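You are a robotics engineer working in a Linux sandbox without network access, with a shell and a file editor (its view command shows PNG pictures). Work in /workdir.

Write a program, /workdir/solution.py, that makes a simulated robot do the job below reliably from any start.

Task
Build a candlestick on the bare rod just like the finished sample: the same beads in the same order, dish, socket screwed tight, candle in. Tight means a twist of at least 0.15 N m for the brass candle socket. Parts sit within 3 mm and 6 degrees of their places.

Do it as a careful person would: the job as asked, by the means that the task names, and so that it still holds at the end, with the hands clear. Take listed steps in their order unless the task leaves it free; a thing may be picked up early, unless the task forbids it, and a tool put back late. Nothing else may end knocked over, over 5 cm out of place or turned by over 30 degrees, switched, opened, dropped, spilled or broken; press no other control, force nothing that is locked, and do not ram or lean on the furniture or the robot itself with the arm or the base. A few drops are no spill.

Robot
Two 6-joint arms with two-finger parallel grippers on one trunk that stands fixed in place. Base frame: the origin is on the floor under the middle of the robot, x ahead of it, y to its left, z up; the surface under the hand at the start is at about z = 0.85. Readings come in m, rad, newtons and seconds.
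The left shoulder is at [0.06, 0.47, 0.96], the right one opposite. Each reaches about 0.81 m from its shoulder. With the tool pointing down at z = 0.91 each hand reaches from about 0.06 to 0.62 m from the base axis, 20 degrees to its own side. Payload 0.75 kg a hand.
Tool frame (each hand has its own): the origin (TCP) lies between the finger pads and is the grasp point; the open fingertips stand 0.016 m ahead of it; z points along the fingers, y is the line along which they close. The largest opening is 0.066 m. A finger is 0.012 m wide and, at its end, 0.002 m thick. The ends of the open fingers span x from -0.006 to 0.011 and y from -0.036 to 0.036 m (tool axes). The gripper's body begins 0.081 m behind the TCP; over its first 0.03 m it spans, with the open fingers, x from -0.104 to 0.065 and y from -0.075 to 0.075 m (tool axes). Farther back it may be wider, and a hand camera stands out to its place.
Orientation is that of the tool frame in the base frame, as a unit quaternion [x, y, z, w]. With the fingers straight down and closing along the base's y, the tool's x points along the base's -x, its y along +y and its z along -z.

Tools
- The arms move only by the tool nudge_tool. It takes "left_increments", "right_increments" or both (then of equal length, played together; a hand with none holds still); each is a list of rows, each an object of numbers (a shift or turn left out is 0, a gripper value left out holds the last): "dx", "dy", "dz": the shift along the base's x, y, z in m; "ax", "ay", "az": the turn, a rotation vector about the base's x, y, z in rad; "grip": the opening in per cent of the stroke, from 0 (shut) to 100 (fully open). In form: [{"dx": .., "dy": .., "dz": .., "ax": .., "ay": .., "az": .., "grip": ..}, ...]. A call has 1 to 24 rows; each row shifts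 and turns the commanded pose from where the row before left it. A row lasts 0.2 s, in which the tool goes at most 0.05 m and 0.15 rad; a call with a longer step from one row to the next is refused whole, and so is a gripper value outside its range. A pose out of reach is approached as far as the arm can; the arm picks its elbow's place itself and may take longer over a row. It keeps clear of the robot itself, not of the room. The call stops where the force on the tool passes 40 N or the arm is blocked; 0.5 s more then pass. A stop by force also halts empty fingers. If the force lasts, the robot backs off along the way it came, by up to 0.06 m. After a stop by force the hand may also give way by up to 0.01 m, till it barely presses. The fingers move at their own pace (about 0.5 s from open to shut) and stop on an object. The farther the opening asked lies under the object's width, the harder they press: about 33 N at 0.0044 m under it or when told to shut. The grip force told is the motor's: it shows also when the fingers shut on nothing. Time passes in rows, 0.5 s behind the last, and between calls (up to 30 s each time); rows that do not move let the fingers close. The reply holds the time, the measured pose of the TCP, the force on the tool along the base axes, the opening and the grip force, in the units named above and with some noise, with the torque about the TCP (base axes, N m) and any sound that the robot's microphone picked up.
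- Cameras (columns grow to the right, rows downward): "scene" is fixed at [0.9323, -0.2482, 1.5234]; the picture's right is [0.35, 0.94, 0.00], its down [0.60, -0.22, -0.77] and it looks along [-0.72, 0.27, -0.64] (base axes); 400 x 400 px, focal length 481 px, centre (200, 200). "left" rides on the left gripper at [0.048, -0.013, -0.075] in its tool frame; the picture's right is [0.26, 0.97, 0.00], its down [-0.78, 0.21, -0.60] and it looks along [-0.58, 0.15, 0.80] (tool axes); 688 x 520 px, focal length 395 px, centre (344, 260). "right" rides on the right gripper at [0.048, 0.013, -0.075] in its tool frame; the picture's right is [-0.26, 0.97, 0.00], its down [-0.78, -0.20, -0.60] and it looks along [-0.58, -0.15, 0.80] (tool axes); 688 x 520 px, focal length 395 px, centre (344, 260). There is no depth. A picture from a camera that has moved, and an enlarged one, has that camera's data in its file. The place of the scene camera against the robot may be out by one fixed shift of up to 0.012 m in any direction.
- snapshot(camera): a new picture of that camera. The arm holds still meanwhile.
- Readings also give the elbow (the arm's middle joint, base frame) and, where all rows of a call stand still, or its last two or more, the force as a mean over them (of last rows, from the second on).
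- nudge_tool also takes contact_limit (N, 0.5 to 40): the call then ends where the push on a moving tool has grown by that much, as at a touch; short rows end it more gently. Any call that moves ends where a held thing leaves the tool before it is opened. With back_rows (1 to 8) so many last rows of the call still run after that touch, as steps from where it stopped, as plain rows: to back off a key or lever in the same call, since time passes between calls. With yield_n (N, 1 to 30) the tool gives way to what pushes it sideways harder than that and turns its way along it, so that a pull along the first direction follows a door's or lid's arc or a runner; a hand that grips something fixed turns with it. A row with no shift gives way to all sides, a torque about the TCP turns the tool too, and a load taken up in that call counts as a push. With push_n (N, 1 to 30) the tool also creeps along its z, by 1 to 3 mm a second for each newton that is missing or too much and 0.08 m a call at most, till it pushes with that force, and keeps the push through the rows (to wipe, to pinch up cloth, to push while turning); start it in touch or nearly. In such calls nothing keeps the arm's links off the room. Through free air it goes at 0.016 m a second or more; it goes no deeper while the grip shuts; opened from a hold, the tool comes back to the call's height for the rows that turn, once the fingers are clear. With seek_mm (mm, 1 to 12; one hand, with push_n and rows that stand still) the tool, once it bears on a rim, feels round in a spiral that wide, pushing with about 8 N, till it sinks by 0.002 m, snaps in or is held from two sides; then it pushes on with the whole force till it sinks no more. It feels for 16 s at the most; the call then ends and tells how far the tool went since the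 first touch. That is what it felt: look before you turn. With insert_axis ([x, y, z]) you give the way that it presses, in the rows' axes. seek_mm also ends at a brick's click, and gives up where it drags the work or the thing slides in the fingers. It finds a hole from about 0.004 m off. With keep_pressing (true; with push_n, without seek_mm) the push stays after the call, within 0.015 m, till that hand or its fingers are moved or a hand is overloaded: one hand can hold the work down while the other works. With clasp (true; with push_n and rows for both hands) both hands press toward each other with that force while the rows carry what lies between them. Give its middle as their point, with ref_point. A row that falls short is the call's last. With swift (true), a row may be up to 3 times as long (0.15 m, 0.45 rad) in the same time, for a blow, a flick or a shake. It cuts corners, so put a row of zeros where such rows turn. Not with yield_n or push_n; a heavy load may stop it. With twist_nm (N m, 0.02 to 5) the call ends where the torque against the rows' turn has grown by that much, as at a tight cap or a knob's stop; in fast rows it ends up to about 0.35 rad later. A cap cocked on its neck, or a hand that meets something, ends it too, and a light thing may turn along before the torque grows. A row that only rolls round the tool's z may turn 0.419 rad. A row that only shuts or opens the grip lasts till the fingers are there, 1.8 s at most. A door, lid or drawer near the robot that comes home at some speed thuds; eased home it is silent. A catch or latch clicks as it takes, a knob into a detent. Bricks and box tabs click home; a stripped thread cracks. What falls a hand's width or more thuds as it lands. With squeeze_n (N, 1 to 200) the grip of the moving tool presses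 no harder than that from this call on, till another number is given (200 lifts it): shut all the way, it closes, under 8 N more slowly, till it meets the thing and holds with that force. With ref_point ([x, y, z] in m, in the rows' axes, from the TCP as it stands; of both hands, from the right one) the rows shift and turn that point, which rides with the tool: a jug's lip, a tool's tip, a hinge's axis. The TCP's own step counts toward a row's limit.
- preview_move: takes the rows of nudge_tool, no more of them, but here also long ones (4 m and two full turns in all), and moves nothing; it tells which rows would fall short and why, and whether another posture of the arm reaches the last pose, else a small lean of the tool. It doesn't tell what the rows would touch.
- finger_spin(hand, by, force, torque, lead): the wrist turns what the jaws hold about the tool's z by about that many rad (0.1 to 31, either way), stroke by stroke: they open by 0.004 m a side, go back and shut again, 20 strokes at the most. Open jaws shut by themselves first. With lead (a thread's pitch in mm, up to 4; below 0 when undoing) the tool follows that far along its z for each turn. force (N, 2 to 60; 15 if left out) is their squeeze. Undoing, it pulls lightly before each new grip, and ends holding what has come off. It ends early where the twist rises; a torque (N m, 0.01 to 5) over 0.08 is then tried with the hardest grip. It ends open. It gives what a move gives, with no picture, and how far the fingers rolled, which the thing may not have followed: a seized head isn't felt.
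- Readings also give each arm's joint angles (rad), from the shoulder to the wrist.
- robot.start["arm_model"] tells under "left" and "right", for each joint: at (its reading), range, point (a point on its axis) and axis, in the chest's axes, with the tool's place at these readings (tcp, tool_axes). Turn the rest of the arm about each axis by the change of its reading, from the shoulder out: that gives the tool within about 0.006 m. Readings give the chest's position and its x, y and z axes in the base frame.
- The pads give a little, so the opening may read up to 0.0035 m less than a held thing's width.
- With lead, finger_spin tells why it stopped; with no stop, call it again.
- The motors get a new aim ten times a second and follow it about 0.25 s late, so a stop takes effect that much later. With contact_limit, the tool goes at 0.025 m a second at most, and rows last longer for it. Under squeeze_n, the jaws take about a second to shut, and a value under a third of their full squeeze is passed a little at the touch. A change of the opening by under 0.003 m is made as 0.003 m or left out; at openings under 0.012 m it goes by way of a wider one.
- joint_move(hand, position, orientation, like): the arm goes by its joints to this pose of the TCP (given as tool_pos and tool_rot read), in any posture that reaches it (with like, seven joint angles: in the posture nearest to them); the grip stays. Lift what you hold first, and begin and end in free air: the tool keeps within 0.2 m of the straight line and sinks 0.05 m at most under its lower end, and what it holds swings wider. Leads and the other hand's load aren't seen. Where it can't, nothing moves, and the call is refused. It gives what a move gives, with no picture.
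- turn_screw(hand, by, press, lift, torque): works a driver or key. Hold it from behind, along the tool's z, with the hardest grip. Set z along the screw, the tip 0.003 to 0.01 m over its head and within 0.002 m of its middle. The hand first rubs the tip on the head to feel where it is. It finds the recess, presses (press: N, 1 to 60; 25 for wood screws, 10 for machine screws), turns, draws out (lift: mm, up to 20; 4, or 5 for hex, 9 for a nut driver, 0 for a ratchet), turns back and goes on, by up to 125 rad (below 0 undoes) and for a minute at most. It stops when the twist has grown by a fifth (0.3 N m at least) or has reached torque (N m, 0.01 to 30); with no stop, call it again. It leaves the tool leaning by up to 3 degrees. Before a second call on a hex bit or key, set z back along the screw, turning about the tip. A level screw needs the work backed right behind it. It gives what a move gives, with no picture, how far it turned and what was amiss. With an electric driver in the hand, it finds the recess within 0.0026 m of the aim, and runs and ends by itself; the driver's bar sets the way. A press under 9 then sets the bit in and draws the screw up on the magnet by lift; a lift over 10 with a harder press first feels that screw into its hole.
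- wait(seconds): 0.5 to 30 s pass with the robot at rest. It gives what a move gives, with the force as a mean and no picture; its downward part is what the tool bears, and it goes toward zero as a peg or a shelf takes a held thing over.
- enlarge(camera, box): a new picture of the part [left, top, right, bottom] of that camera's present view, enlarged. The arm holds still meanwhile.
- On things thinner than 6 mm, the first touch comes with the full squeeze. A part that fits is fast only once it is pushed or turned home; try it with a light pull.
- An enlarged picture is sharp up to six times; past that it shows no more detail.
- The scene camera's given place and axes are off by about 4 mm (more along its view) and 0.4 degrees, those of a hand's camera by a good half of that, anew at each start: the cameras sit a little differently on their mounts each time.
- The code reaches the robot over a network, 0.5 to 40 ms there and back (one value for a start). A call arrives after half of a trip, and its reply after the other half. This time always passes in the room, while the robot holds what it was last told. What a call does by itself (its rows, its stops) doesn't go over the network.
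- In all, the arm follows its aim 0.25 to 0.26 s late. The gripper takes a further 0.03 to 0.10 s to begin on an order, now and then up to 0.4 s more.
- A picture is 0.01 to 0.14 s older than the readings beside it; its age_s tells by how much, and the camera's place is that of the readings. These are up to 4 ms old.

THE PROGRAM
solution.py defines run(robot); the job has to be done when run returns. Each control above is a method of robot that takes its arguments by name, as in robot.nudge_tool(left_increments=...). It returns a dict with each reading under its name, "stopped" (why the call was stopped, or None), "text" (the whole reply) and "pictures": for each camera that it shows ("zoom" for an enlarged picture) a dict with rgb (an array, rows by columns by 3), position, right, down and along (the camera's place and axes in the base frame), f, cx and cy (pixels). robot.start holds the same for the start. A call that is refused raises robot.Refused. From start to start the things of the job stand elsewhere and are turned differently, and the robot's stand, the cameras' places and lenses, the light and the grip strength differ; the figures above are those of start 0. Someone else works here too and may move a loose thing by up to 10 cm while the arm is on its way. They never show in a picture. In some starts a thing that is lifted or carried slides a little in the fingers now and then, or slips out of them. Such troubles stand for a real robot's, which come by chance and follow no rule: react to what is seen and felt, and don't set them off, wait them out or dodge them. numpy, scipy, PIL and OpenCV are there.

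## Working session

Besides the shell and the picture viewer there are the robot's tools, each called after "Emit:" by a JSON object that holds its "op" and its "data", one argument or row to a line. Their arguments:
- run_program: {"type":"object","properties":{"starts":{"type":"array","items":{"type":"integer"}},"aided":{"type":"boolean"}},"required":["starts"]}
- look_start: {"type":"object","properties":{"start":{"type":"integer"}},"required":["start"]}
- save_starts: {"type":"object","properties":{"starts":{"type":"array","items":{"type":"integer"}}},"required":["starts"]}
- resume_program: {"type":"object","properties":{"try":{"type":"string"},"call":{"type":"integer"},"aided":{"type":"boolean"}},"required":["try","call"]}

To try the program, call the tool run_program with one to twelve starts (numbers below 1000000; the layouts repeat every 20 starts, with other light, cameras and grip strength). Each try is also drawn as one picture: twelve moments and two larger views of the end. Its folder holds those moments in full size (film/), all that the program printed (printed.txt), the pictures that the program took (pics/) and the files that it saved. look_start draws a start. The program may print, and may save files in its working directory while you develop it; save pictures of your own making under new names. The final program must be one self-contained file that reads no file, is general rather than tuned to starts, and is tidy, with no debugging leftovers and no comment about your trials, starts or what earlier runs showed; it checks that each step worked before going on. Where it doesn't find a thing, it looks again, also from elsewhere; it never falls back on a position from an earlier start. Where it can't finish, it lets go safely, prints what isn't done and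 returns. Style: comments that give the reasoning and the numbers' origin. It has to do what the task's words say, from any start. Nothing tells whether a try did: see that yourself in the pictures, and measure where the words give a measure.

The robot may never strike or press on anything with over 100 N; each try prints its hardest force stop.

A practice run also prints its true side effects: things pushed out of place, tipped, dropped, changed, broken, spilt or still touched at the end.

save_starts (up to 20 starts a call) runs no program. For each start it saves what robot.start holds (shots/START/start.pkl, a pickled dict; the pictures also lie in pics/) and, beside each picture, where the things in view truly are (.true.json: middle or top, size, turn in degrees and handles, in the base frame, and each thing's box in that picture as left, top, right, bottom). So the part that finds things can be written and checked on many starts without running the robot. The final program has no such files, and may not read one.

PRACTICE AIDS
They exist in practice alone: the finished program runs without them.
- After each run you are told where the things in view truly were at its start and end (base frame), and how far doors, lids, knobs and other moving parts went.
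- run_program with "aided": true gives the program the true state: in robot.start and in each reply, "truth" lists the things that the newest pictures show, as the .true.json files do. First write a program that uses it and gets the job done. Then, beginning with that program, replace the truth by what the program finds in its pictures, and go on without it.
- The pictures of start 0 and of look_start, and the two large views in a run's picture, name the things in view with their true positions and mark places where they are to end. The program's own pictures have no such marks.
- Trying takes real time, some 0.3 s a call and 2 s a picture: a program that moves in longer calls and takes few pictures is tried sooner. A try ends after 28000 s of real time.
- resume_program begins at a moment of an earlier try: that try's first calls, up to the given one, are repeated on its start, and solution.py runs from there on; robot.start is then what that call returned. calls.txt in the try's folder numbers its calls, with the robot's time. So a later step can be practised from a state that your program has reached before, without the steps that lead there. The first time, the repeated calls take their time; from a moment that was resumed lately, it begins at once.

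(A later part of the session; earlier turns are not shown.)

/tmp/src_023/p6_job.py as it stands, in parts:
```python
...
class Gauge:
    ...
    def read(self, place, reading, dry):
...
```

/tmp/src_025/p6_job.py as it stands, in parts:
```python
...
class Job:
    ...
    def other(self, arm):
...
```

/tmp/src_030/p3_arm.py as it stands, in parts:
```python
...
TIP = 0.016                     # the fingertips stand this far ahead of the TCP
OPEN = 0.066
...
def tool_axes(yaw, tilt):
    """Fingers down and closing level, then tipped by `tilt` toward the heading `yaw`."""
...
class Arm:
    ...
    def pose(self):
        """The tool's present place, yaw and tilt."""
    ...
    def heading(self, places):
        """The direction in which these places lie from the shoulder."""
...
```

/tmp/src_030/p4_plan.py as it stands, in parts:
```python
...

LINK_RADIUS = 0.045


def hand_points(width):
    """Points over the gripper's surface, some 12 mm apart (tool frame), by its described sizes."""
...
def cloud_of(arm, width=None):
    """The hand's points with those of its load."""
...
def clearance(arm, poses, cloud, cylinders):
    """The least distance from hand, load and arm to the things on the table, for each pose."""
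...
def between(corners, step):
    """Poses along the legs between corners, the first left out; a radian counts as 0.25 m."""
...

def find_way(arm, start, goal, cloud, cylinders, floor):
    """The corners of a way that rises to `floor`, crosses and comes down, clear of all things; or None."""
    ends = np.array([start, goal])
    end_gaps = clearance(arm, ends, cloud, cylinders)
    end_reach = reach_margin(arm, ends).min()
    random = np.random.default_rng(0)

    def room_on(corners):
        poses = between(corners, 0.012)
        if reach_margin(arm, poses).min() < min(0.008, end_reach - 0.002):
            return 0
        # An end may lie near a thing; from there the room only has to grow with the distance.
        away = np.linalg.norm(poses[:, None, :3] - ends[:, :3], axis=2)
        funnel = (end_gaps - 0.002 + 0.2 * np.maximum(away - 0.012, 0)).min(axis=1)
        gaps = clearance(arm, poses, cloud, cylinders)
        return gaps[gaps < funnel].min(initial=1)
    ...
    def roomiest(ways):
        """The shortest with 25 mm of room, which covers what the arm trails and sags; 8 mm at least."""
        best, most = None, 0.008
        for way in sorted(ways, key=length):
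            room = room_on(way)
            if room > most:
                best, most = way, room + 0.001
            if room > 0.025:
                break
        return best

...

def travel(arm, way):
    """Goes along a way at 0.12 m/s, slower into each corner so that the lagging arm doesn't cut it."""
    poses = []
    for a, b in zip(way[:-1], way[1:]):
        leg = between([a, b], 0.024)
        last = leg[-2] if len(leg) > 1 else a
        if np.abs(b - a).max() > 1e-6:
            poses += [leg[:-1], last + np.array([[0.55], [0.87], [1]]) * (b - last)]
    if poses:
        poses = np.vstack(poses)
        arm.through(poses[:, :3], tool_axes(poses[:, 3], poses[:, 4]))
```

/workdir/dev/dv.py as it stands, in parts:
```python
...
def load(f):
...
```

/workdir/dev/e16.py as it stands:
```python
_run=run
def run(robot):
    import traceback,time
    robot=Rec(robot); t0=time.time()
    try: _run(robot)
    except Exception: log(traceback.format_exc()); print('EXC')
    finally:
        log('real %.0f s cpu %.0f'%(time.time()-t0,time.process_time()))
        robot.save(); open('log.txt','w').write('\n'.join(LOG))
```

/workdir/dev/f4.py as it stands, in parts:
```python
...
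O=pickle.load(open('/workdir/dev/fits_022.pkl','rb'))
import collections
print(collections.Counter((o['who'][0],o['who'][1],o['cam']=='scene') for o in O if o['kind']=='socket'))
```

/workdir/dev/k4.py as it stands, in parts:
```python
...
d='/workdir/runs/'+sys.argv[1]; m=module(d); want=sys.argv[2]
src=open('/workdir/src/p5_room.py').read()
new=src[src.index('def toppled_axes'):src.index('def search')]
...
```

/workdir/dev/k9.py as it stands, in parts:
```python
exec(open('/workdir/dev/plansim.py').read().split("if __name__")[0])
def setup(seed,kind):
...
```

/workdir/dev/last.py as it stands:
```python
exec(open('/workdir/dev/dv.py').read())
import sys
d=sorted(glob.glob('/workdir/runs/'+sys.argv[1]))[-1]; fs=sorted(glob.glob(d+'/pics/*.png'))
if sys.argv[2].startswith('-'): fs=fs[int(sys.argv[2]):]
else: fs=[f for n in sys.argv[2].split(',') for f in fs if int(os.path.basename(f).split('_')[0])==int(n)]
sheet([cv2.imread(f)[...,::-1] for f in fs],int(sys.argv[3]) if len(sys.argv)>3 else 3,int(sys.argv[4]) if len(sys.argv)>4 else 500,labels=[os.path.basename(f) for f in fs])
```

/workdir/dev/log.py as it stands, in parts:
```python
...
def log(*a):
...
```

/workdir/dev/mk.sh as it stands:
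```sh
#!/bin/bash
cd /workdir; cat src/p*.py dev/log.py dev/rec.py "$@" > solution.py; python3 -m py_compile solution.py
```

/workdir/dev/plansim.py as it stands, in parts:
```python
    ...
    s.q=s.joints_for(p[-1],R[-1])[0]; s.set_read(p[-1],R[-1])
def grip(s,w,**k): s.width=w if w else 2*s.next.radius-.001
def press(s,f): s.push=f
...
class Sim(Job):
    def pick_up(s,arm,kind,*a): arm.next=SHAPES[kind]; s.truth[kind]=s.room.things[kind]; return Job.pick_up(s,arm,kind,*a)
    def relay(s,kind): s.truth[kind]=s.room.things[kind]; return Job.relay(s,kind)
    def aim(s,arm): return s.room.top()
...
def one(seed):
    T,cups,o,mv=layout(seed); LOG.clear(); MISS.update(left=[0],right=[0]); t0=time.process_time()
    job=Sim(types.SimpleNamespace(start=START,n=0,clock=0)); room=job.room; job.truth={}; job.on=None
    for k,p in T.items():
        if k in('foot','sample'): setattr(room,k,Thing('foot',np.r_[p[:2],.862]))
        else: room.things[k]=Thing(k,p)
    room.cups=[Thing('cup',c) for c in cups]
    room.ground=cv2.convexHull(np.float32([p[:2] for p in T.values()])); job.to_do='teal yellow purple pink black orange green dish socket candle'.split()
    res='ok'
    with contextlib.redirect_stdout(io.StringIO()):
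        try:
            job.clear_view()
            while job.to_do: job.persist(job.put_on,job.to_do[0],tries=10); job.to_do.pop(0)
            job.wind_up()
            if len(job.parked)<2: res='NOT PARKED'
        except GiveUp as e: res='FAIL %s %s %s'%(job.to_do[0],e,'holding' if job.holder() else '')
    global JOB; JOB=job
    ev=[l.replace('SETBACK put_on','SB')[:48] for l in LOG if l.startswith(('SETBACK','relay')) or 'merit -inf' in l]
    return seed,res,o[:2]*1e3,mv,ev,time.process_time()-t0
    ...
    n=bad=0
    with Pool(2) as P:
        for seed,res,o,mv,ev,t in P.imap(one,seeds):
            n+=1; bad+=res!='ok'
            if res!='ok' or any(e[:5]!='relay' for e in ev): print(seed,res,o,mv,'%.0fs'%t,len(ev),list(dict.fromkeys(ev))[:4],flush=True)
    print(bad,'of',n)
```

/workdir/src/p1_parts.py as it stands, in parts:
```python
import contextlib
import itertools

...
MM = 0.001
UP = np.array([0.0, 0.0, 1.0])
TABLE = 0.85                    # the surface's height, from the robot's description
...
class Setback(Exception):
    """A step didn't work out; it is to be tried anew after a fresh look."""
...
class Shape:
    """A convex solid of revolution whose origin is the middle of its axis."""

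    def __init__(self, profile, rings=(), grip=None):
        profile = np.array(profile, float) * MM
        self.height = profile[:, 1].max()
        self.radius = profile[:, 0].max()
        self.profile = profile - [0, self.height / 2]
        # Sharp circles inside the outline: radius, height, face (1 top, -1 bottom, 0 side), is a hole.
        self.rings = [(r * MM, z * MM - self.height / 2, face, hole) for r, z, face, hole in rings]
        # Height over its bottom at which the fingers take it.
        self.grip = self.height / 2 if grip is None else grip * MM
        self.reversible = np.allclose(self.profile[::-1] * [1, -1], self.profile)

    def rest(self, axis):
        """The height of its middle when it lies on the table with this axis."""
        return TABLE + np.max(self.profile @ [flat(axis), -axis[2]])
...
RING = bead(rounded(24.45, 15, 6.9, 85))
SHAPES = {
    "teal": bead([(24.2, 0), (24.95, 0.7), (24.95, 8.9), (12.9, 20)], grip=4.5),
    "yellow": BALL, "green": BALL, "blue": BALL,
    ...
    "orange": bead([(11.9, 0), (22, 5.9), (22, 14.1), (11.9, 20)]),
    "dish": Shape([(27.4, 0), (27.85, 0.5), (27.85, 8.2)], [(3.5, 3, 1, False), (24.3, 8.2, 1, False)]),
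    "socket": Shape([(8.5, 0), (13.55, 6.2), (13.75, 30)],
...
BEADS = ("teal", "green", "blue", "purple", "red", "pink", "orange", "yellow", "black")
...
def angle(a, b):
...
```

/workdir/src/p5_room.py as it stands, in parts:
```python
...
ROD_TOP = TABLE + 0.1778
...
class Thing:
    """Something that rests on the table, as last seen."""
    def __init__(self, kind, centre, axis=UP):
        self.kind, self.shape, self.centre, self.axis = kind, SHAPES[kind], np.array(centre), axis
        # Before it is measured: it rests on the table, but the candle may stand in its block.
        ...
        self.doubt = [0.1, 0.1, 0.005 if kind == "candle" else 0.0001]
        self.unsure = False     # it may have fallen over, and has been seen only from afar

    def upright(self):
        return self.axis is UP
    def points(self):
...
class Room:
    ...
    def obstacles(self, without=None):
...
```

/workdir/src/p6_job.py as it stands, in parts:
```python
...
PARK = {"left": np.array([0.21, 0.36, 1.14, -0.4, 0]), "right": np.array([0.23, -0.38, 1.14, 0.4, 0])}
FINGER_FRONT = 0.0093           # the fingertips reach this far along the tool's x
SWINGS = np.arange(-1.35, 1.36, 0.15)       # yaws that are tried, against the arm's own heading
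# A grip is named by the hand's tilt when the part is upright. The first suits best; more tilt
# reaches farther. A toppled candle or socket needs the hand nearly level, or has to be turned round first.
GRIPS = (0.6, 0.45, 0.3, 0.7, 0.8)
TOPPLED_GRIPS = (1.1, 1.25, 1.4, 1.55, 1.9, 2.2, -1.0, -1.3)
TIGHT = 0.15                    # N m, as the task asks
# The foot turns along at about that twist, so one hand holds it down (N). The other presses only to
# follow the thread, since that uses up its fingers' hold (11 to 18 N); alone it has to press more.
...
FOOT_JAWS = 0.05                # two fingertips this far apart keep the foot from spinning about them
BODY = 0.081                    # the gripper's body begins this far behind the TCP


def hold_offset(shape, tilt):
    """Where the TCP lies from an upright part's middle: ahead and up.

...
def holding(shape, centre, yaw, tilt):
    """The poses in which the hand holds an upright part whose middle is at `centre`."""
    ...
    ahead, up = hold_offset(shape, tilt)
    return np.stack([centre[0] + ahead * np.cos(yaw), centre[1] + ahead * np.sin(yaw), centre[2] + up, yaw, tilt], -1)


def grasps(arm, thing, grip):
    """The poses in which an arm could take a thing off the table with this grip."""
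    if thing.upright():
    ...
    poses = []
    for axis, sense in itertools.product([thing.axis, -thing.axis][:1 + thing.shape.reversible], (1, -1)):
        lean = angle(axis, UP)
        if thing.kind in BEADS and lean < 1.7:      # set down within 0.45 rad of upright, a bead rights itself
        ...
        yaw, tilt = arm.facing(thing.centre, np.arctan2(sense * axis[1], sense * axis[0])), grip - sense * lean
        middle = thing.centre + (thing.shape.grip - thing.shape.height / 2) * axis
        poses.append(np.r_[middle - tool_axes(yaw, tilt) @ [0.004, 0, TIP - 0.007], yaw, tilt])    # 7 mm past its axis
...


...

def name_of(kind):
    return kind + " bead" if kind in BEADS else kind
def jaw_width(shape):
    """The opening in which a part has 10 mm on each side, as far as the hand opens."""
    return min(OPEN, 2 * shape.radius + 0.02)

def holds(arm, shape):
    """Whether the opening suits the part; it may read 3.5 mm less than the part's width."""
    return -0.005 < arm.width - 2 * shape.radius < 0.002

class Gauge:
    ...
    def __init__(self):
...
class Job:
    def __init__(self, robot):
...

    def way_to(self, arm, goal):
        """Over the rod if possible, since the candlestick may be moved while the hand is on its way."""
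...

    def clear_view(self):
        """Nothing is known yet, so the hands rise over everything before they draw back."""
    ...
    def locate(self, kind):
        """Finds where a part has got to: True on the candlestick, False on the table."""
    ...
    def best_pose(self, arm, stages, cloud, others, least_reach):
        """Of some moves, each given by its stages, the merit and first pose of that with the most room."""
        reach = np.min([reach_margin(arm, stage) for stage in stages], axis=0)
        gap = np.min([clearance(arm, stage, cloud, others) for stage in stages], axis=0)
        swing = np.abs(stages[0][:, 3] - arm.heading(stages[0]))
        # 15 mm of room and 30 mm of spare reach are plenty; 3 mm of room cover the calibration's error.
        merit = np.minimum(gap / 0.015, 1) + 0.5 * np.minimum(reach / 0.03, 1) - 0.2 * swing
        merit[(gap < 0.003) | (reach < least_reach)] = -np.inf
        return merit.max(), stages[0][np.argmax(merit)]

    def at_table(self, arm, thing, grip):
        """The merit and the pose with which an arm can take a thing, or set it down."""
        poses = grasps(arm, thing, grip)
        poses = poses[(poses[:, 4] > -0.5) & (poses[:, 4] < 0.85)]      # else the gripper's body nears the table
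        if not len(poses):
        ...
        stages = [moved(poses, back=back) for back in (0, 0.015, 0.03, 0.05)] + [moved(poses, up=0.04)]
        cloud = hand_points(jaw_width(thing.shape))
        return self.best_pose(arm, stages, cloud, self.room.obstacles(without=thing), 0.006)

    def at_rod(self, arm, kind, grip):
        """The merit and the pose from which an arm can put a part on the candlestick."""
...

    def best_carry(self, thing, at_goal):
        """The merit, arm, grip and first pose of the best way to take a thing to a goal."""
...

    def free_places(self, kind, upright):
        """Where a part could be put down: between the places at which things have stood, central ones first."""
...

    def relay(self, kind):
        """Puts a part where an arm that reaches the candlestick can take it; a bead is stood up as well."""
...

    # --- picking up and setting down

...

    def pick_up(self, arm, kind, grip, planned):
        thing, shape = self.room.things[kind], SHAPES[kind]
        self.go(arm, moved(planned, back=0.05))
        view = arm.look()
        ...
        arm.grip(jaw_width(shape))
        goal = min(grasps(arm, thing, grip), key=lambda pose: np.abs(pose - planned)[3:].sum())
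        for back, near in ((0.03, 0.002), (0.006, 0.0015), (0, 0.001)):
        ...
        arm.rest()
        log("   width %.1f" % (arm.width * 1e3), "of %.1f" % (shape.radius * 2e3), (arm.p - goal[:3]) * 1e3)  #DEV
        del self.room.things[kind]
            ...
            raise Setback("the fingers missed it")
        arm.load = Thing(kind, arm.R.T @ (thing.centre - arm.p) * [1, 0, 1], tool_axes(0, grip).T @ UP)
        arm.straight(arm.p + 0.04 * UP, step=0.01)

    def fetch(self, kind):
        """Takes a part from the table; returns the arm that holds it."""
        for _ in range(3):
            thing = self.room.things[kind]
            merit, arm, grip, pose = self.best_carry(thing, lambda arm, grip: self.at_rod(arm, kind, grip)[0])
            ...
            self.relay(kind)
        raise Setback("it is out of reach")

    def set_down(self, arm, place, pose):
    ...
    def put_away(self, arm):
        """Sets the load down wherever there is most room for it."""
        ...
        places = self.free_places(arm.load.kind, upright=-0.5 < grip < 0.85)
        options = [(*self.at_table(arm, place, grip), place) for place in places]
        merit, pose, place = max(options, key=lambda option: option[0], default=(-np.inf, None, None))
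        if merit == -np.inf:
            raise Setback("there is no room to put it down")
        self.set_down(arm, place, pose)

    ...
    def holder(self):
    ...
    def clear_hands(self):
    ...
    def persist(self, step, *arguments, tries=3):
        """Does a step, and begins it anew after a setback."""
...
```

```bash
cd /workdir; cat > dev/ed.py <<'P'
def sub(f,a,b):
    f='/workdir/src/'+f; s=open(f).read(); assert s.count(a)==1,(f,a,s.count(a)); open(f,'w').write(s.replace(a,b))
def cut(f,a,z,b):
    """Replaces from the start of a up to (not including) z."""
    f='/workdir/src/'+f; s=open(f).read(); assert s.count(a)==1,(f,a,s.count(a)); i=s.index(a); j=s.index(z,i); open(f,'w').write(s[:i]+b+s[j:])
P
sed -n 1,13p src/p1_parts.py; python3 - <<'P'
exec(open('/workdir/dev/ed.py').read())
f='p1_parts.py'
sub(f,'''    def __init__(self, profile, rings=(), grip=None):
''','''    def __init__(self, profile, rings=(), grip=None, wall=None, side=0):
''')
sub(f,'''        self.grip = self.height / 2 if grip is None else grip * MM
''','''        self.grip = self.height / 2 if grip is None else grip * MM
        # They close on the whole of it, or on its wall at their left (1) or right (-1) side.
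        self.width, self.side = wall * MM if side else 2 * self.radius, side
        self.aside = side * (self.radius - self.width / 2)
''')
sub(f,'''SHAPES = {
''','''DISH = [(27.4, 0), (27.85, 0.5), (27.85, 8.2)], [(3.5, 3, 1, False), (24.3, 8.2, 1, False)]
# Taken by its wall, with one fingertip just over its floor, the dish needs less room.
DISH_BY_WALL = [Shape(*DISH, grip=10.8, wall=3.5, side=side) for side in (1, -1)]
SHAPES = {
''')
sub(f,'''Shape([(27.4, 0), (27.85, 0.5), (27.85, 8.2)], [(3.5, 3, 1, False), (24.3, 8.2, 1, False)]),''','Shape(*DISH),')

f='p4_plan.py'
sub(f,'''LINK_RADIUS = 0.045
''','''LINK_RADIUS = 0.045
RANDOM = np.random.default_rng(0)       # for trial ways, so that a second search tries new ones
''')
sub(f,'''def find_way(arm, start, goal, cloud, cylinders, floor):
    """The corners of a way that rises to `floor`, crosses and comes down, clear of all things; or None."""''',
'''def find_way(arm, start, goal, cloud, cylinders, floor, least):
    """The corners of a way that rises to `floor`, crosses and comes down with `least` room; or None."""''')
sub(f,'''    random = np.random.default_rng(0)

''','''
''')
sub(f,'''which covers what the arm trails and sags; 8 mm at least."""
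        best, most = None, 0.008''','''which covers what the arm trails and sags; else the roomiest."""
        best, most = None, least''')
s=open('/workdir/src/'+f).read().replace(' random.',' RANDOM.'); open('/workdir/src/'+f,'w').write(s)
sub(f,'''def travel(arm, way):
    """Goes along a way at 0.12 m/s, slower''','''def travel(arm, way, step=0.024):
    """Goes along a way by `step` a row, slower''')
sub(f,'leg = between([a, b], 0.024)','leg = between([a, b], step)')

f='p5_room.py'
sub(f,'''        self.unsure = False     # it may have fallen over, and has been seen only from afar
''','''        self.unsure = False     # it may have fallen over, and has been seen only from afar
        self.tried = []         # the ways in which a hand has set out to take it
''')

f='p6_job.py'
sub(f,'''SWINGS = np.arange(-1.35, 1.36, 0.15)       # yaws that are tried, against the arm's own heading
''','''# Yaws that are tried, against the arm's own heading: at the candlestick, and among the things on the table.
SWINGS, TURNS = np.arange(-1.35, 1.36, 0.15), np.arange(-3, 3.01, 0.1)
''')
sub(f,'''TOPPLED_GRIPS = (1.1, 1.25, 1.4, 1.55, 1.9, 2.2, -1.0, -1.3)
''','''TOPPLED_GRIPS = (1.1, 1.25, 1.4, 1.55, 1.9, 2.2, -1.0, -1.3)
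STEEP_GRIPS = (0.15, 0, -0.15, -0.3)        # only to get a part out from between tall things
''')
sub(f,'''BODY = 0.081                    # the gripper's body begins this far behind the TCP
''','''BODY = 0.081                    # the gripper's body begins this far behind the TCP

# A way to take a thing off the table; its shape tells where the fingers close on it.
Take = collections.namedtuple("Take", "merit pose arm grip shape")
''')
sub(f,'''    return np.stack([centre[0] + ahead * np.cos(yaw), centre[1] + ahead * np.sin(yaw), centre[2] + up, yaw, tilt], -1)
''','''    x, y = ahead * np.cos(yaw) - shape.aside * np.sin(yaw), ahead * np.sin(yaw) + shape.aside * np.cos(yaw)
    return np.stack([centre[0] + x, centre[1] + y, centre[2] + up, yaw, tilt], -1)
''')
cut(f,'def grasps(arm, thing, grip):','        lean = angle(axis, UP)','''def grasps(arm, thing, grip, shape):
    """The poses in which an arm could take a thing off the table with this grip."""
    if thing.upright():
        return holding(shape, thing.centre, arm.heading(thing.centre) + TURNS, grip)
    poses = []
    for axis, sense in itertools.product([thing.axis, -thing.axis][:1 + shape.reversible], (1, -1)):
''')
sub(f,'(thing.shape.grip - thing.shape.height / 2) * axis','(shape.grip - shape.height / 2) * axis')
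sub(f,'min(OPEN, 2 * shape.radius + 0.02)','min(OPEN, shape.width + 0.02)')
sub(f,'arm.width - 2 * shape.radius < 0.002','arm.width - shape.width < 0.002')
cut(f,'    def way_to(self, arm, goal):','    def clear_view','''    def move(self, arm, goal):
        """Goes over the rod if possible, since the candlestick may be moved while the hand is on its way.

        At 0.12 m/s the arm strays by up to 8 mm; a narrower way is taken slowly, and only if there is no other.
        """
        below = TIP + 0.01 if arm.load is None else 0.008 + np.max(-(arm.load.points() @ arm.R.T)[:, 2])
        for least, floor in itertools.product((0.008, 0.003), (ROD_TOP + below, TABLE + 0.09)):
            way = find_way(arm, arm.pose(), goal, cloud_of(arm), self.room.obstacles(), floor, least)
            if way is not None:
                self.parked = [other for other in self.parked if other is not arm]
                return travel(arm, way, step=3 * least)
            log("   no way over", floor, least)  #DEV
        raise Setback("there is no free way")

    def go(self, arm, goal):
        if arm.other is not self.room.steadier:
            self.park(arm.other)
        self.move(arm, goal)

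    def park(self, arm):
        if arm not in self.parked:
            self.move(arm, PARK[arm.name])
            self.parked.append(arm)

''')
sub(f,'''        gap = np.min([clearance(arm, stage, cloud, others) for stage in stages], axis=0)
        swing = np.abs(stages[0][:, 3] - arm.heading(stages[0]))
        # 15 mm of room and 30 mm of spare reach are plenty; 3 mm of room cover the calibration's error.
''','''        gap = np.where(reach > least_reach, 1.0, 0.0)
        for stage in stages:
            left = gap > 0.003      # that much room covers the calibration's error
            if left.any():
                gap[left] = np.minimum(gap[left], clearance(arm, stage[left], cloud, others))
        swing = np.abs(stages[0][:, 3] - arm.heading(stages[0]))
        # 15 mm of room and 30 mm of spare reach are plenty.
''')
sub(f,'merit[(gap < 0.003) | (reach < least_reach)] = -np.inf','merit[gap <= 0.003] = -np.inf')
sub(f,'def at_table(self, arm, thing, grip):','def at_table(self, thing, arm, grip, shape):')
sub(f,'        poses = grasps(arm, thing, grip)\n','        poses = grasps(arm, thing, grip, shape)\n')
sub(f,'''        cloud = hand_points(jaw_width(thing.shape))
        return self.best_pose(arm, stages, cloud, self.room.obstacles(without=thing), 0.006)
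''','''        return self.best_pose(arm, stages, hand_points(jaw_width(shape)), self.room.obstacles(without=thing), 0.006)
''')
cut(f,'    def best_carry(self, thing, at_goal):','    def free_places','''    def takes(self, thing, relay=False):
        """The ways to take a thing off the table; one that has failed on it counts less, and twice not at all."""
        grips = GRIPS + (STEEP_GRIPS * relay if thing.upright() else TOPPLED_GRIPS)
        shapes = [thing.shape] + DISH_BY_WALL * (relay and thing.kind == "dish" and thing.upright())
        for way in itertools.product(self.arms, grips, shapes):
            (merit, pose), (_, grip, shape), failed = self.at_table(thing, *way), way, thing.tried.count(way)
            if merit > -np.inf and failed < 2:
                yield Take(merit - abs(grip - GRIPS[0]) - 0.5 * (abs(shape.side) + failed), pose, *way)

''')
cut(f,'    def relay(self, kind):','    # --- picking up','''    def relay(self, kind, at_rod):
        """Puts a part where an arm that reaches the candlestick can take it; a bead is stood up as well."""
        thing = self.room.things.pop(kind)
        takes, options = list(self.takes(thing, relay=True)), []
        for place in self.free_places(kind, thing.upright() or kind in BEADS) if takes else []:
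            first = best_of(takes, lambda *way: self.at_table(place, *way)[0])
            second = first and best_of(self.takes(place), at_rod)
            options += [(first.merit + second.merit, place, first)] if second else []
            if len(options) == 12:
                break
        if not options:         # it may be something else that looks like it, so the search goes on elsewhere
            self.room.missed += [thing, thing]
            raise Setback("no hand can bring the %s to the rod" % name_of(kind))
        self.room.things[kind] = thing
        _, place, take = max(options, key=lambda option: option[0])
        log("relay", kind, place.centre * 1e3, take.grip, take.shape.side)  #DEV
        self.pick_up(thing, take)
        self.set_down(take.arm, place, self.at_table(place, *take[2:])[1])
        self.locate(kind)       # it may have rocked or rolled

''')
sub(f,'''    def pick_up(self, arm, kind, grip, planned):
        thing, shape = self.room.things[kind], SHAPES[kind]
''','''    def pick_up(self, thing, take):
        kind, (_, planned, arm, grip, shape) = thing.kind, take
        thing.tried.append((arm, grip, shape))
''')
sub(f,'min(grasps(arm, thing, grip), key','min(grasps(arm, thing, grip, shape), key')
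sub(f,'"of %.1f" % (shape.radius * 2e3)','"of %.1f" % (shape.width * 1e3)')
sub(f,'''        arm.load = Thing(kind, arm.R.T @ (thing.centre - arm.p) * [1, 0, 1], tool_axes(0, grip).T @ UP)
''','''        x, _, z = arm.R.T @ (thing.centre - arm.p)      # the closing fingers have drawn it to their middle
        arm.load = Thing(kind, (x, -shape.aside, z), tool_axes(0, grip).T @ UP)
        arm.load.shape = shape
''')
cut(f,'''        for _ in range(3):
            thing = self.room.things[kind]''','        raise Setback("it is out of reach")','''        at_rod = functools.cache(lambda arm, grip, _: self.at_rod(arm, kind, grip)[0])
        for _ in range(3):
            thing = self.room.things[kind]
            take = best_of(self.takes(thing), at_rod)
            if take and (thing.upright() or kind not in BEADS):     # a toppled bead hides its hole
                self.pick_up(thing, take)
                return take.arm
            self.relay(kind, at_rod)
''')
sub(f,'(*self.at_table(arm, place, grip), place)','(*self.at_table(place, arm, grip, arm.load.shape), place)')
sub(f,'''        if merit == -np.inf:
            self.put_away(arm)
            raise Setback("this hand doesn't reach the rod")''','''        if merit == -np.inf or shape.side:
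            self.put_away(arm)
            raise Setback("it can't be put on with this grip")''')
sub(f,'''def name_of(kind):''','''def best_of(takes, at_goal):
    """The take that does best at both ends of the way, or None; `at_goal` gives its merit at the far one."""
    takes = [take._replace(merit=take.merit + at_goal(take.arm, take.grip, take.shape)) for take in takes]
    return max((take for take in takes if take.merit > -np.inf), key=lambda take: take.merit, default=None)


def name_of(kind):''')
sub('p1_parts.py','import contextlib\n','import collections\nimport contextlib\nimport functools\n')
P
python3 - <<'P'
f='/workdir/dev/plansim.py'; s=open(f).read()
s=s.replace("def pick_up(s,arm,kind,*a): arm.next=SHAPES[kind]; s.truth[kind]=s.room.things[kind]; return Job.pick_up(s,arm,kind,*a)","def pick_up(s,thing,take): take.arm.next=take.shape; s.truth[thing.kind]=thing; return Job.pick_up(s,thing,take)")
s=s.replace("def relay(s,kind): s.truth[kind]=s.room.things[kind]; return Job.relay(s,kind)","def relay(s,kind,*a): s.truth[kind]=s.room.things[kind]; return Job.relay(s,kind,*a)")
s=s.replace("2*s.next.radius-.001","s.next.width-.001")
s=s.replace("if l.startswith(('SETBACK','relay'))","if l.startswith(('SETBACK','relay')) or l.endswith('0.94 0.008')")
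s=s.replace("if res!='ok' or any(e[:5]!='relay' for e in ev)","if res!='ok' or any(e[:5]!='relay' or e[-2:]!=' 0' for e in ev) or sys.argv[1][0]=='='")
s=s.replace("global JOB; JOB=job","global JOB; JOB=job")
open(f,'w').write(s)
P
export OMP_NUM_THREADS=1 OPENBLAS_NUM_THREADS=1; time timeout 500 python3 dev/plansim.py =13 14 17 28 30 34 57 66 89 96 104 115
```

```text
import contextlib
import itertools

import cv2
import numpy as np
from scipy.spatial.transform import Rotation

MM = 0.001
UP = np.array([0.0, 0.0, 1.0])
TABLE = 0.85                    # the surface's height, from the robot's description
HANDS = ("left", "right")


13 ok [ 0. 50.] foot 3s 0 []
14 ok [50.  0.] None 2s 0 []
17 ok [ 50. -50.] None 5s 1 ['relay dish [400.   75.  854.1] 0.6 -1']
28 ok [ 0. 50.] None 5s 1 ['relay dish [325.  150.  854.1] 0.15 0']
30 ok [  0. -50.] dish 5s 1 ['relay dish [325.  100.  854.1] 0.6 -1']
34 ok [  0. -50.] green 2s 0 []
57 ok [ 50. 100.] candle 2s 0 []
66 ok [ 50. -50.] purple 2s 1 ['   no way over 0.94 0.008']
89 ok [ 0. 50.] None 6s 2 ['relay dish [325.  -50.  854.1] 0.15 0', '   no way over 0.94 0.008']
96 ok [50. 50.] pink 2s 0 []
104 ok [50. 50.] foot 3s 0 []
115 ok [-50. 100.] dish 4s 1 ['relay dish [275.  -50.  854.1] 0.3 -1']
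0 of 12
real	0m21.758s
user	0m39.330s
sys	0m0.405s
```

```bash
cd /workdir; export OMP_NUM_THREADS=1 OPENBLAS_NUM_THREADS=1; nohup timeout 3000 python3 dev/plansim.py 0 600 > /tmp/plan1.txt 2>&1 &
cd /workdir; cat > dev/e19.py <<'P'
# Forces relays with the rare grasps.
def _build(self):
    self.persist(self.clear_view); self.persist(self.survey)
    for arm in self.arms[::-1]: self.persist(self.learn_errors, arm)
    self.persist(self.survey)
    takes=Job.takes; global TURNS; full=TURNS
    tests=[('dish',0.6,1,0),('dish',0.15,-1,0),('dish',0.8,-1,0),('dish',-0.3,1,0),('dish',0.3,1,2),('dish',-0.15,0,0),('orange',-0.3,0,0),('green',0.3,0,2.2),('teal',0.45,0,2.2),('yellow',0,0,0),('socket',-0.3,0,0),('candle',0,0,0)]
    for kind,grip,side,sw in tests:
        def forced(s,thing,relay=False):
            global TURNS
            if relay: TURNS=full[np.abs(full)>=sw]
            r=[t for t in takes(s,thing,relay) if not relay or (t.grip==grip and t.shape.side==side)]
            TURNS=full; return r
        Job.takes=forced
        log('TEST',kind,grip,side,sw,self.robot.n)
        try:
            if kind not in self.room.things: self.locate(kind)
            self.relay(kind,functools.cache(lambda arm,grip,_:self.at_rod(arm,kind,grip)[0]))
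            t=self.robot.truth.get(kind); log('RESULT',self.room.things[kind].centre*1e3,t and (t['centre'],t['tilt']))
        except Setback as e:
            log('RESULT setback',e); self.clear_hands(); self.room.missed=[]
            if self.holder(): self.persist(self.put_away,self.holder())
    self.to_do=[]
Job.build=_build
P
dev/mk.sh dev/e19.py dev/e16.py; cat dev/rec.py
```

```text
# ---- development only: records every call
import pickle as _pk
class Rec:
    def __init__(s,r):
        s._r=r; s.start=r.start; s.Refused=r.Refused; s.log=[]; s.truth={}; s.n=0; s._t(r.start); s.clock=0
    def _t(s,r):
        K={'teal':'teal','yellow':'yellow','green':'green','blue':'blue ball','purple':'purple','red':'red ring','pink':'pink','black':'black disc','orange':'orange','dish':'drip dish','socket':'socket','candle':'cream candle','foot':'candlestick foot','sample':'sample','block':'candle block'}
        for t in r.get('truth') or []:
            for k,n in K.items():
                if n in t['name'] and 'centre' in t: s.truth[k]=t
            if 'cup' in t['name']: s.truth['cup%d'%round(t['centre'][1]*20)]=t
    def __getattr__(s,name):
        f=getattr(s._r,name)
        def g(**k):
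            r=f(**k); s._t(r); s.n+=1; s.clock=r.get('clock',s.clock)
            d={a:b for a,b in r.items() if a!='pictures'}; d.update(call=name,args=k,n=s.n)
            if r.get('pictures'): d['pics']={c:{a:b for a,b in p.items() if a!='rgb'} for c,p in r['pictures'].items()}
            s.log.append(d); return r
        return g
    def save(s,**k): _pk.dump(dict(log=s.log,start=s.start,**k),open('log.pkl','wb'))
def _register():
    import sys,types
    m=types.ModuleType('sol'); m.__dict__.update(globals()); sys.modules['sol']=m
    for v in list(globals().values()):
        if isinstance(v,type) and v.__module__==__name__: v.__module__='sol'
def checkpoint(job,name):
    _register()
    class P(_pk.Pickler):
        def persistent_id(s,o): return 'robot' if isinstance(o,Rec) else None
    with open('ckpt_%s.pkl'%name,'wb') as f: P(f).dump((job,job.robot.n,job.robot.truth))
    log('CHECKPOINT',name,'call',job.robot.n)
def restore(robot,path):
    _register()
    class U(_pk.Unpickler):
        def persistent_load(s,o): return robot
    job,robot.n,t=U(open(path,'rb')).load(); robot.truth={**t,**robot.truth}
    return job
```

Emit:
{"op": "run_program", "data": {
  "starts": [49,56,18],
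  "aided": true
}}

```text
start 49: the program ran to its end; ended at 148 s after 130 calls; force stops 0; side effects: none; picture: runs/035_start49/film.png
truly, at the start (base frame, m): candlestick foot middle [0.303, 0.098, 0.939], turned 9.0 degrees; teal cone bead middle [0.36, -0.174, 0.86], turned -18.0 degrees; yellow ball bead middle [0.298, 0.207, 0.863], turned -8.0 degrees; purple ring bead middle [0.421, -0.015, 0.857], turned -65.0 degrees; pink drum bead middle [0.29, 0.326, 0.861], turned 28.0 degrees; black disc bead middle [0.278, -0.003, 0.856], turned -86.0 degrees; orange spindle bead middle [0.361, 0.201, 0.86], turned -97.0 degrees; green ball bead middle [0.278, -0.139, 0.863], turned -131.0 degrees; grey drip dish middle [0.438, 0.2, 0.855], turned -93.0 degrees; cream candle middle [0.277, -0.277, 0.89], turned 55.0 degrees; brass candle socket middle [0.334, -0.105, 0.865], turned -121.0 degrees; steel plate middle [0.583, -0.453, 0.864], turned -90.0 degrees; finished sample candlestick middle [0.405, 0.301, 0.98], turned -86.0 degrees; steel plate middle [0.583, -0.452, 0.86], turned -90.0 degrees; clean paper cup middle [0.54, 0.335, 0.892], turned -95.0 degrees; scale tare button middle [0.544, -0.185, 0.869], slid to -0.0 (shut 0.0, open 0.002)
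truly, at the end (base frame, m): candlestick foot middle [0.303, 0.098, 0.939], turned 9.0 degrees; teal cone bead middle [0.36, -0.174, 0.86], turned -18.0 degrees; yellow ball bead middle [0.298, 0.207, 0.863], turned -8.0 degrees; purple ring bead middle [0.421, -0.015, 0.857], turned -65.0 degrees; pink drum bead middle [0.29, 0.326, 0.861], turned 28.0 degrees; black disc bead middle [0.278, -0.003, 0.856], turned -86.0 degrees; orange spindle bead middle [0.361, 0.201, 0.86], turned -97.0 degrees; green ball bead middle [0.278, -0.139, 0.863], turned -131.0 degrees; grey drip dish middle [0.437, 0.176, 0.855], turned -108.0 degrees; cream candle middle [0.277, -0.277, 0.89], turned 55.0 degrees; brass candle socket middle [0.334, -0.105, 0.865], turned -121.0 degrees; finished sample candlestick middle [0.405, 0.301, 0.98], turned -86.0 degrees; clean paper cup middle [0.54, 0.335, 0.892], turned -95.0 degrees; clean paper cup middle [0.55, 0.24, 0.892], turned -40.0 degrees; candle block middle [0.438, -0.12, 0.862], turned -90.0 degrees
truly, parts that move: scale tare button slides from 0 (shut) to 2 (open) mm: -0 at the start, -0 to -0 on the way, -0 at the end
Stopped: 'dish'. Not done: beads, dish, socket, candle.

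start 56: the simulator could not run this start; take another

start 18: the simulator could not run this start; take another
```

```bash
cd /workdir; cat /tmp/plan1.txt; ps aux --sort=-%cpu | head -5 | cut -c1-150; free -m; df -h /workdir /tmp | cat; ls runs | tail -4; sed -n '/^TEST/,$p' runs/035_start49/log.txt | cut -c1-170
```

```text
12 ok [  0. -50.] socket 2s 1 ['   no way over 0.94 0.008']
17 ok [ 50. -50.] None 3s 1 ['relay dish [400.   75.  854.1] 0.6 -1']
30 ok [  0. -50.] dish 5s 1 ['relay dish [325.  100.  854.1] 0.6 -1']
61 ok [50.  0.] None 4s 1 ['   no way over 0.94 0.008']
69 ok [ 50. 100.] dish 5s 2 ['   no way over 0.94 0.008', 'relay candle [375. -75. 890.] 0.45 0']
89 ok [ 0. 50.] None 3s 2 ['relay dish [325.  -50.  854.1] 0.15 0', '   no way over 0.94 0.008']
96 ok [50. 50.] pink 3s 1 ['   no way over 0.94 0.008']
100 ok [-50. -50.] None 6s 1 ['relay dish [275.  125.  854.1] 0.3 -1']
110 ok [  0. -50.] None 5s 1 ['relay dish [350.   50.  854.1] 0.6 -1']
115 ok [-50. 100.] dish 3s 1 ['relay dish [275.  -50.  854.1] 0.3 -1']
151 ok [  0. -50.] None 5s 2 ['relay dish [350.  100.  854.1] 0.15 -1', '   no way over 0.94 0.008']
168 ok [50. 50.] None 3s 1 ['   no way over 0.94 0.008']
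176 FAIL pink no hand can bring the pink bead to the rod  [ 50. -50.] None 1s 10 ["SB ('pink',) no hand can bring the pink bead to "]
USER       PID %CPU %MEM    VSZ   RSS TTY      STAT START   TIME COMMAND
agent    12852 25.7  0.0   7112  2032 ?        R    19:58   0:33 ps aux --sort=-%cpu
root        51  3.5  0.0      0     0 ?        R    08:59  23:41 [kswapd0]
               total        used        free      shared  buff/cache   available
Mem:            3984        3898          85          13          42          85
Swap:              0           0           0
Filesystem      Size  Used Avail Use% Mounted on
/dev/vda        252G  6.4G   75G   8% /
/dev/vda        252G  6.4G   75G   8% /
034_start8747
035_start18
035_start49
035_start56
TEST dish 0.6 1 0 66
relay dish [425.  175.  854.1] 0.6 1
pick dish left yaw 0.68 tilt 0.60 [428.9 204.7 854.1] (array([ 0.6, -1. , -0. ]), np.float64(0.65)) 1 miss 0.77
   width 2.6 of 3.5 [ 1.  -0.   0.6]
   seated sup 0.00 seen 0.00 inside 0.00 [0. 0. 0.] lean 0.000
   seated sup 0.42 seen 1.00 inside 0.75 [ 0.6  0.  -0.4] lean 0.000
   seated sup 0.39 seen 1.00 inside 0.80 [ 1.  -0.4 -0.8] lean 0.000
  find dish [426.  173.9 854.1] [  0.   0. 100.] merit 0.61
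  find dish [154.5 218.4 854.1] [  0.   0. 100.] merit 0.17
  find dish [154.2 369.7 854.1] [  0.   0. 100.] merit 0.20
RESULT [426.  173.9 854.1] ([0.437, 0.168, 0.855], 0)
TEST dish 0.15 -1 0 94
relay dish [425.  175.  854.1] 0.15 -1
pick dish left yaw -0.78 tilt 0.15 [429.1 170.6 854.1] (array([ 0.2, -0.1, -0. ]), np.float64(0.93)) 2 miss 0.8
   width 3.2 of 3.5 [-0.4 -2.5  1.1]
   seated sup 0.00 seen 0.00 inside 0.00 [0. 0. 0.] lean 0.000
   seated sup 0.40 seen 1.00 inside 0.81 [ 1.  -0.4 -0.8] lean 0.000
   seated sup 0.38 seen 1.00 inside 0.81 [ 1.  -0.5 -0.8] lean 0.000
  find dish [424.9 180.3 854.1] [  0.   0. 100.] merit 0.35
  find dish [154.6 219.  854.1] [  0.   0. 100.] merit 0.17
  find dish [153.6 368.4 854.1] [  0.   0. 100.] merit 0.21
   seated sup 0.65 seen 1.00 inside 0.71 [-0.4 -0.2 -0.1] lean 0.001
Traceback (most recent call last):
  File "solution.py", line 2282, in run
    job.build()
    ~~~~~~~~~^^
  File "solution.py", line 2364, in _build
    t=self.robot.truth.get(kind); log('RESULT',self.room.things[kind].centre*1e3,t and (t['centre'],t['tilt']))
                                               ~~~~~~~~~~~~~~~~^^^^^^
KeyError: 'dish'

real 154 s cpu 10
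Still running in the background as job /tmp/bash_jobs.1000/1c545c7685c0 (pid 12848).
```

```bash
pkill -9 -f plansim; sleep 3; cd /workdir; free -m | head -2; sed -i 's/with Pool(2) as P:/with Pool(2,maxtasksperchild=4) as P:/' dev/plansim.py; ls runs/035_start49/pics | sort -n | tail -32 | grep png | tr '\n' ' '; python3 dev/last.py '035_start49' -12 4 400
```

```text
               total        used        free      shared  buff/cache   available
Mem:            3984         300        3781          13          53        3684
107_scene.png 108_zoom.png 109_zoom.png 110_zoom.png 111_zoom.png 115_left.png 116_scene.png 136_left.png 137_scene.png 138_zoom.png 140_scene.png 141_zoom.png 142_zoom.png 143_zoom.png 144_zoom.png 147_left.png 
```

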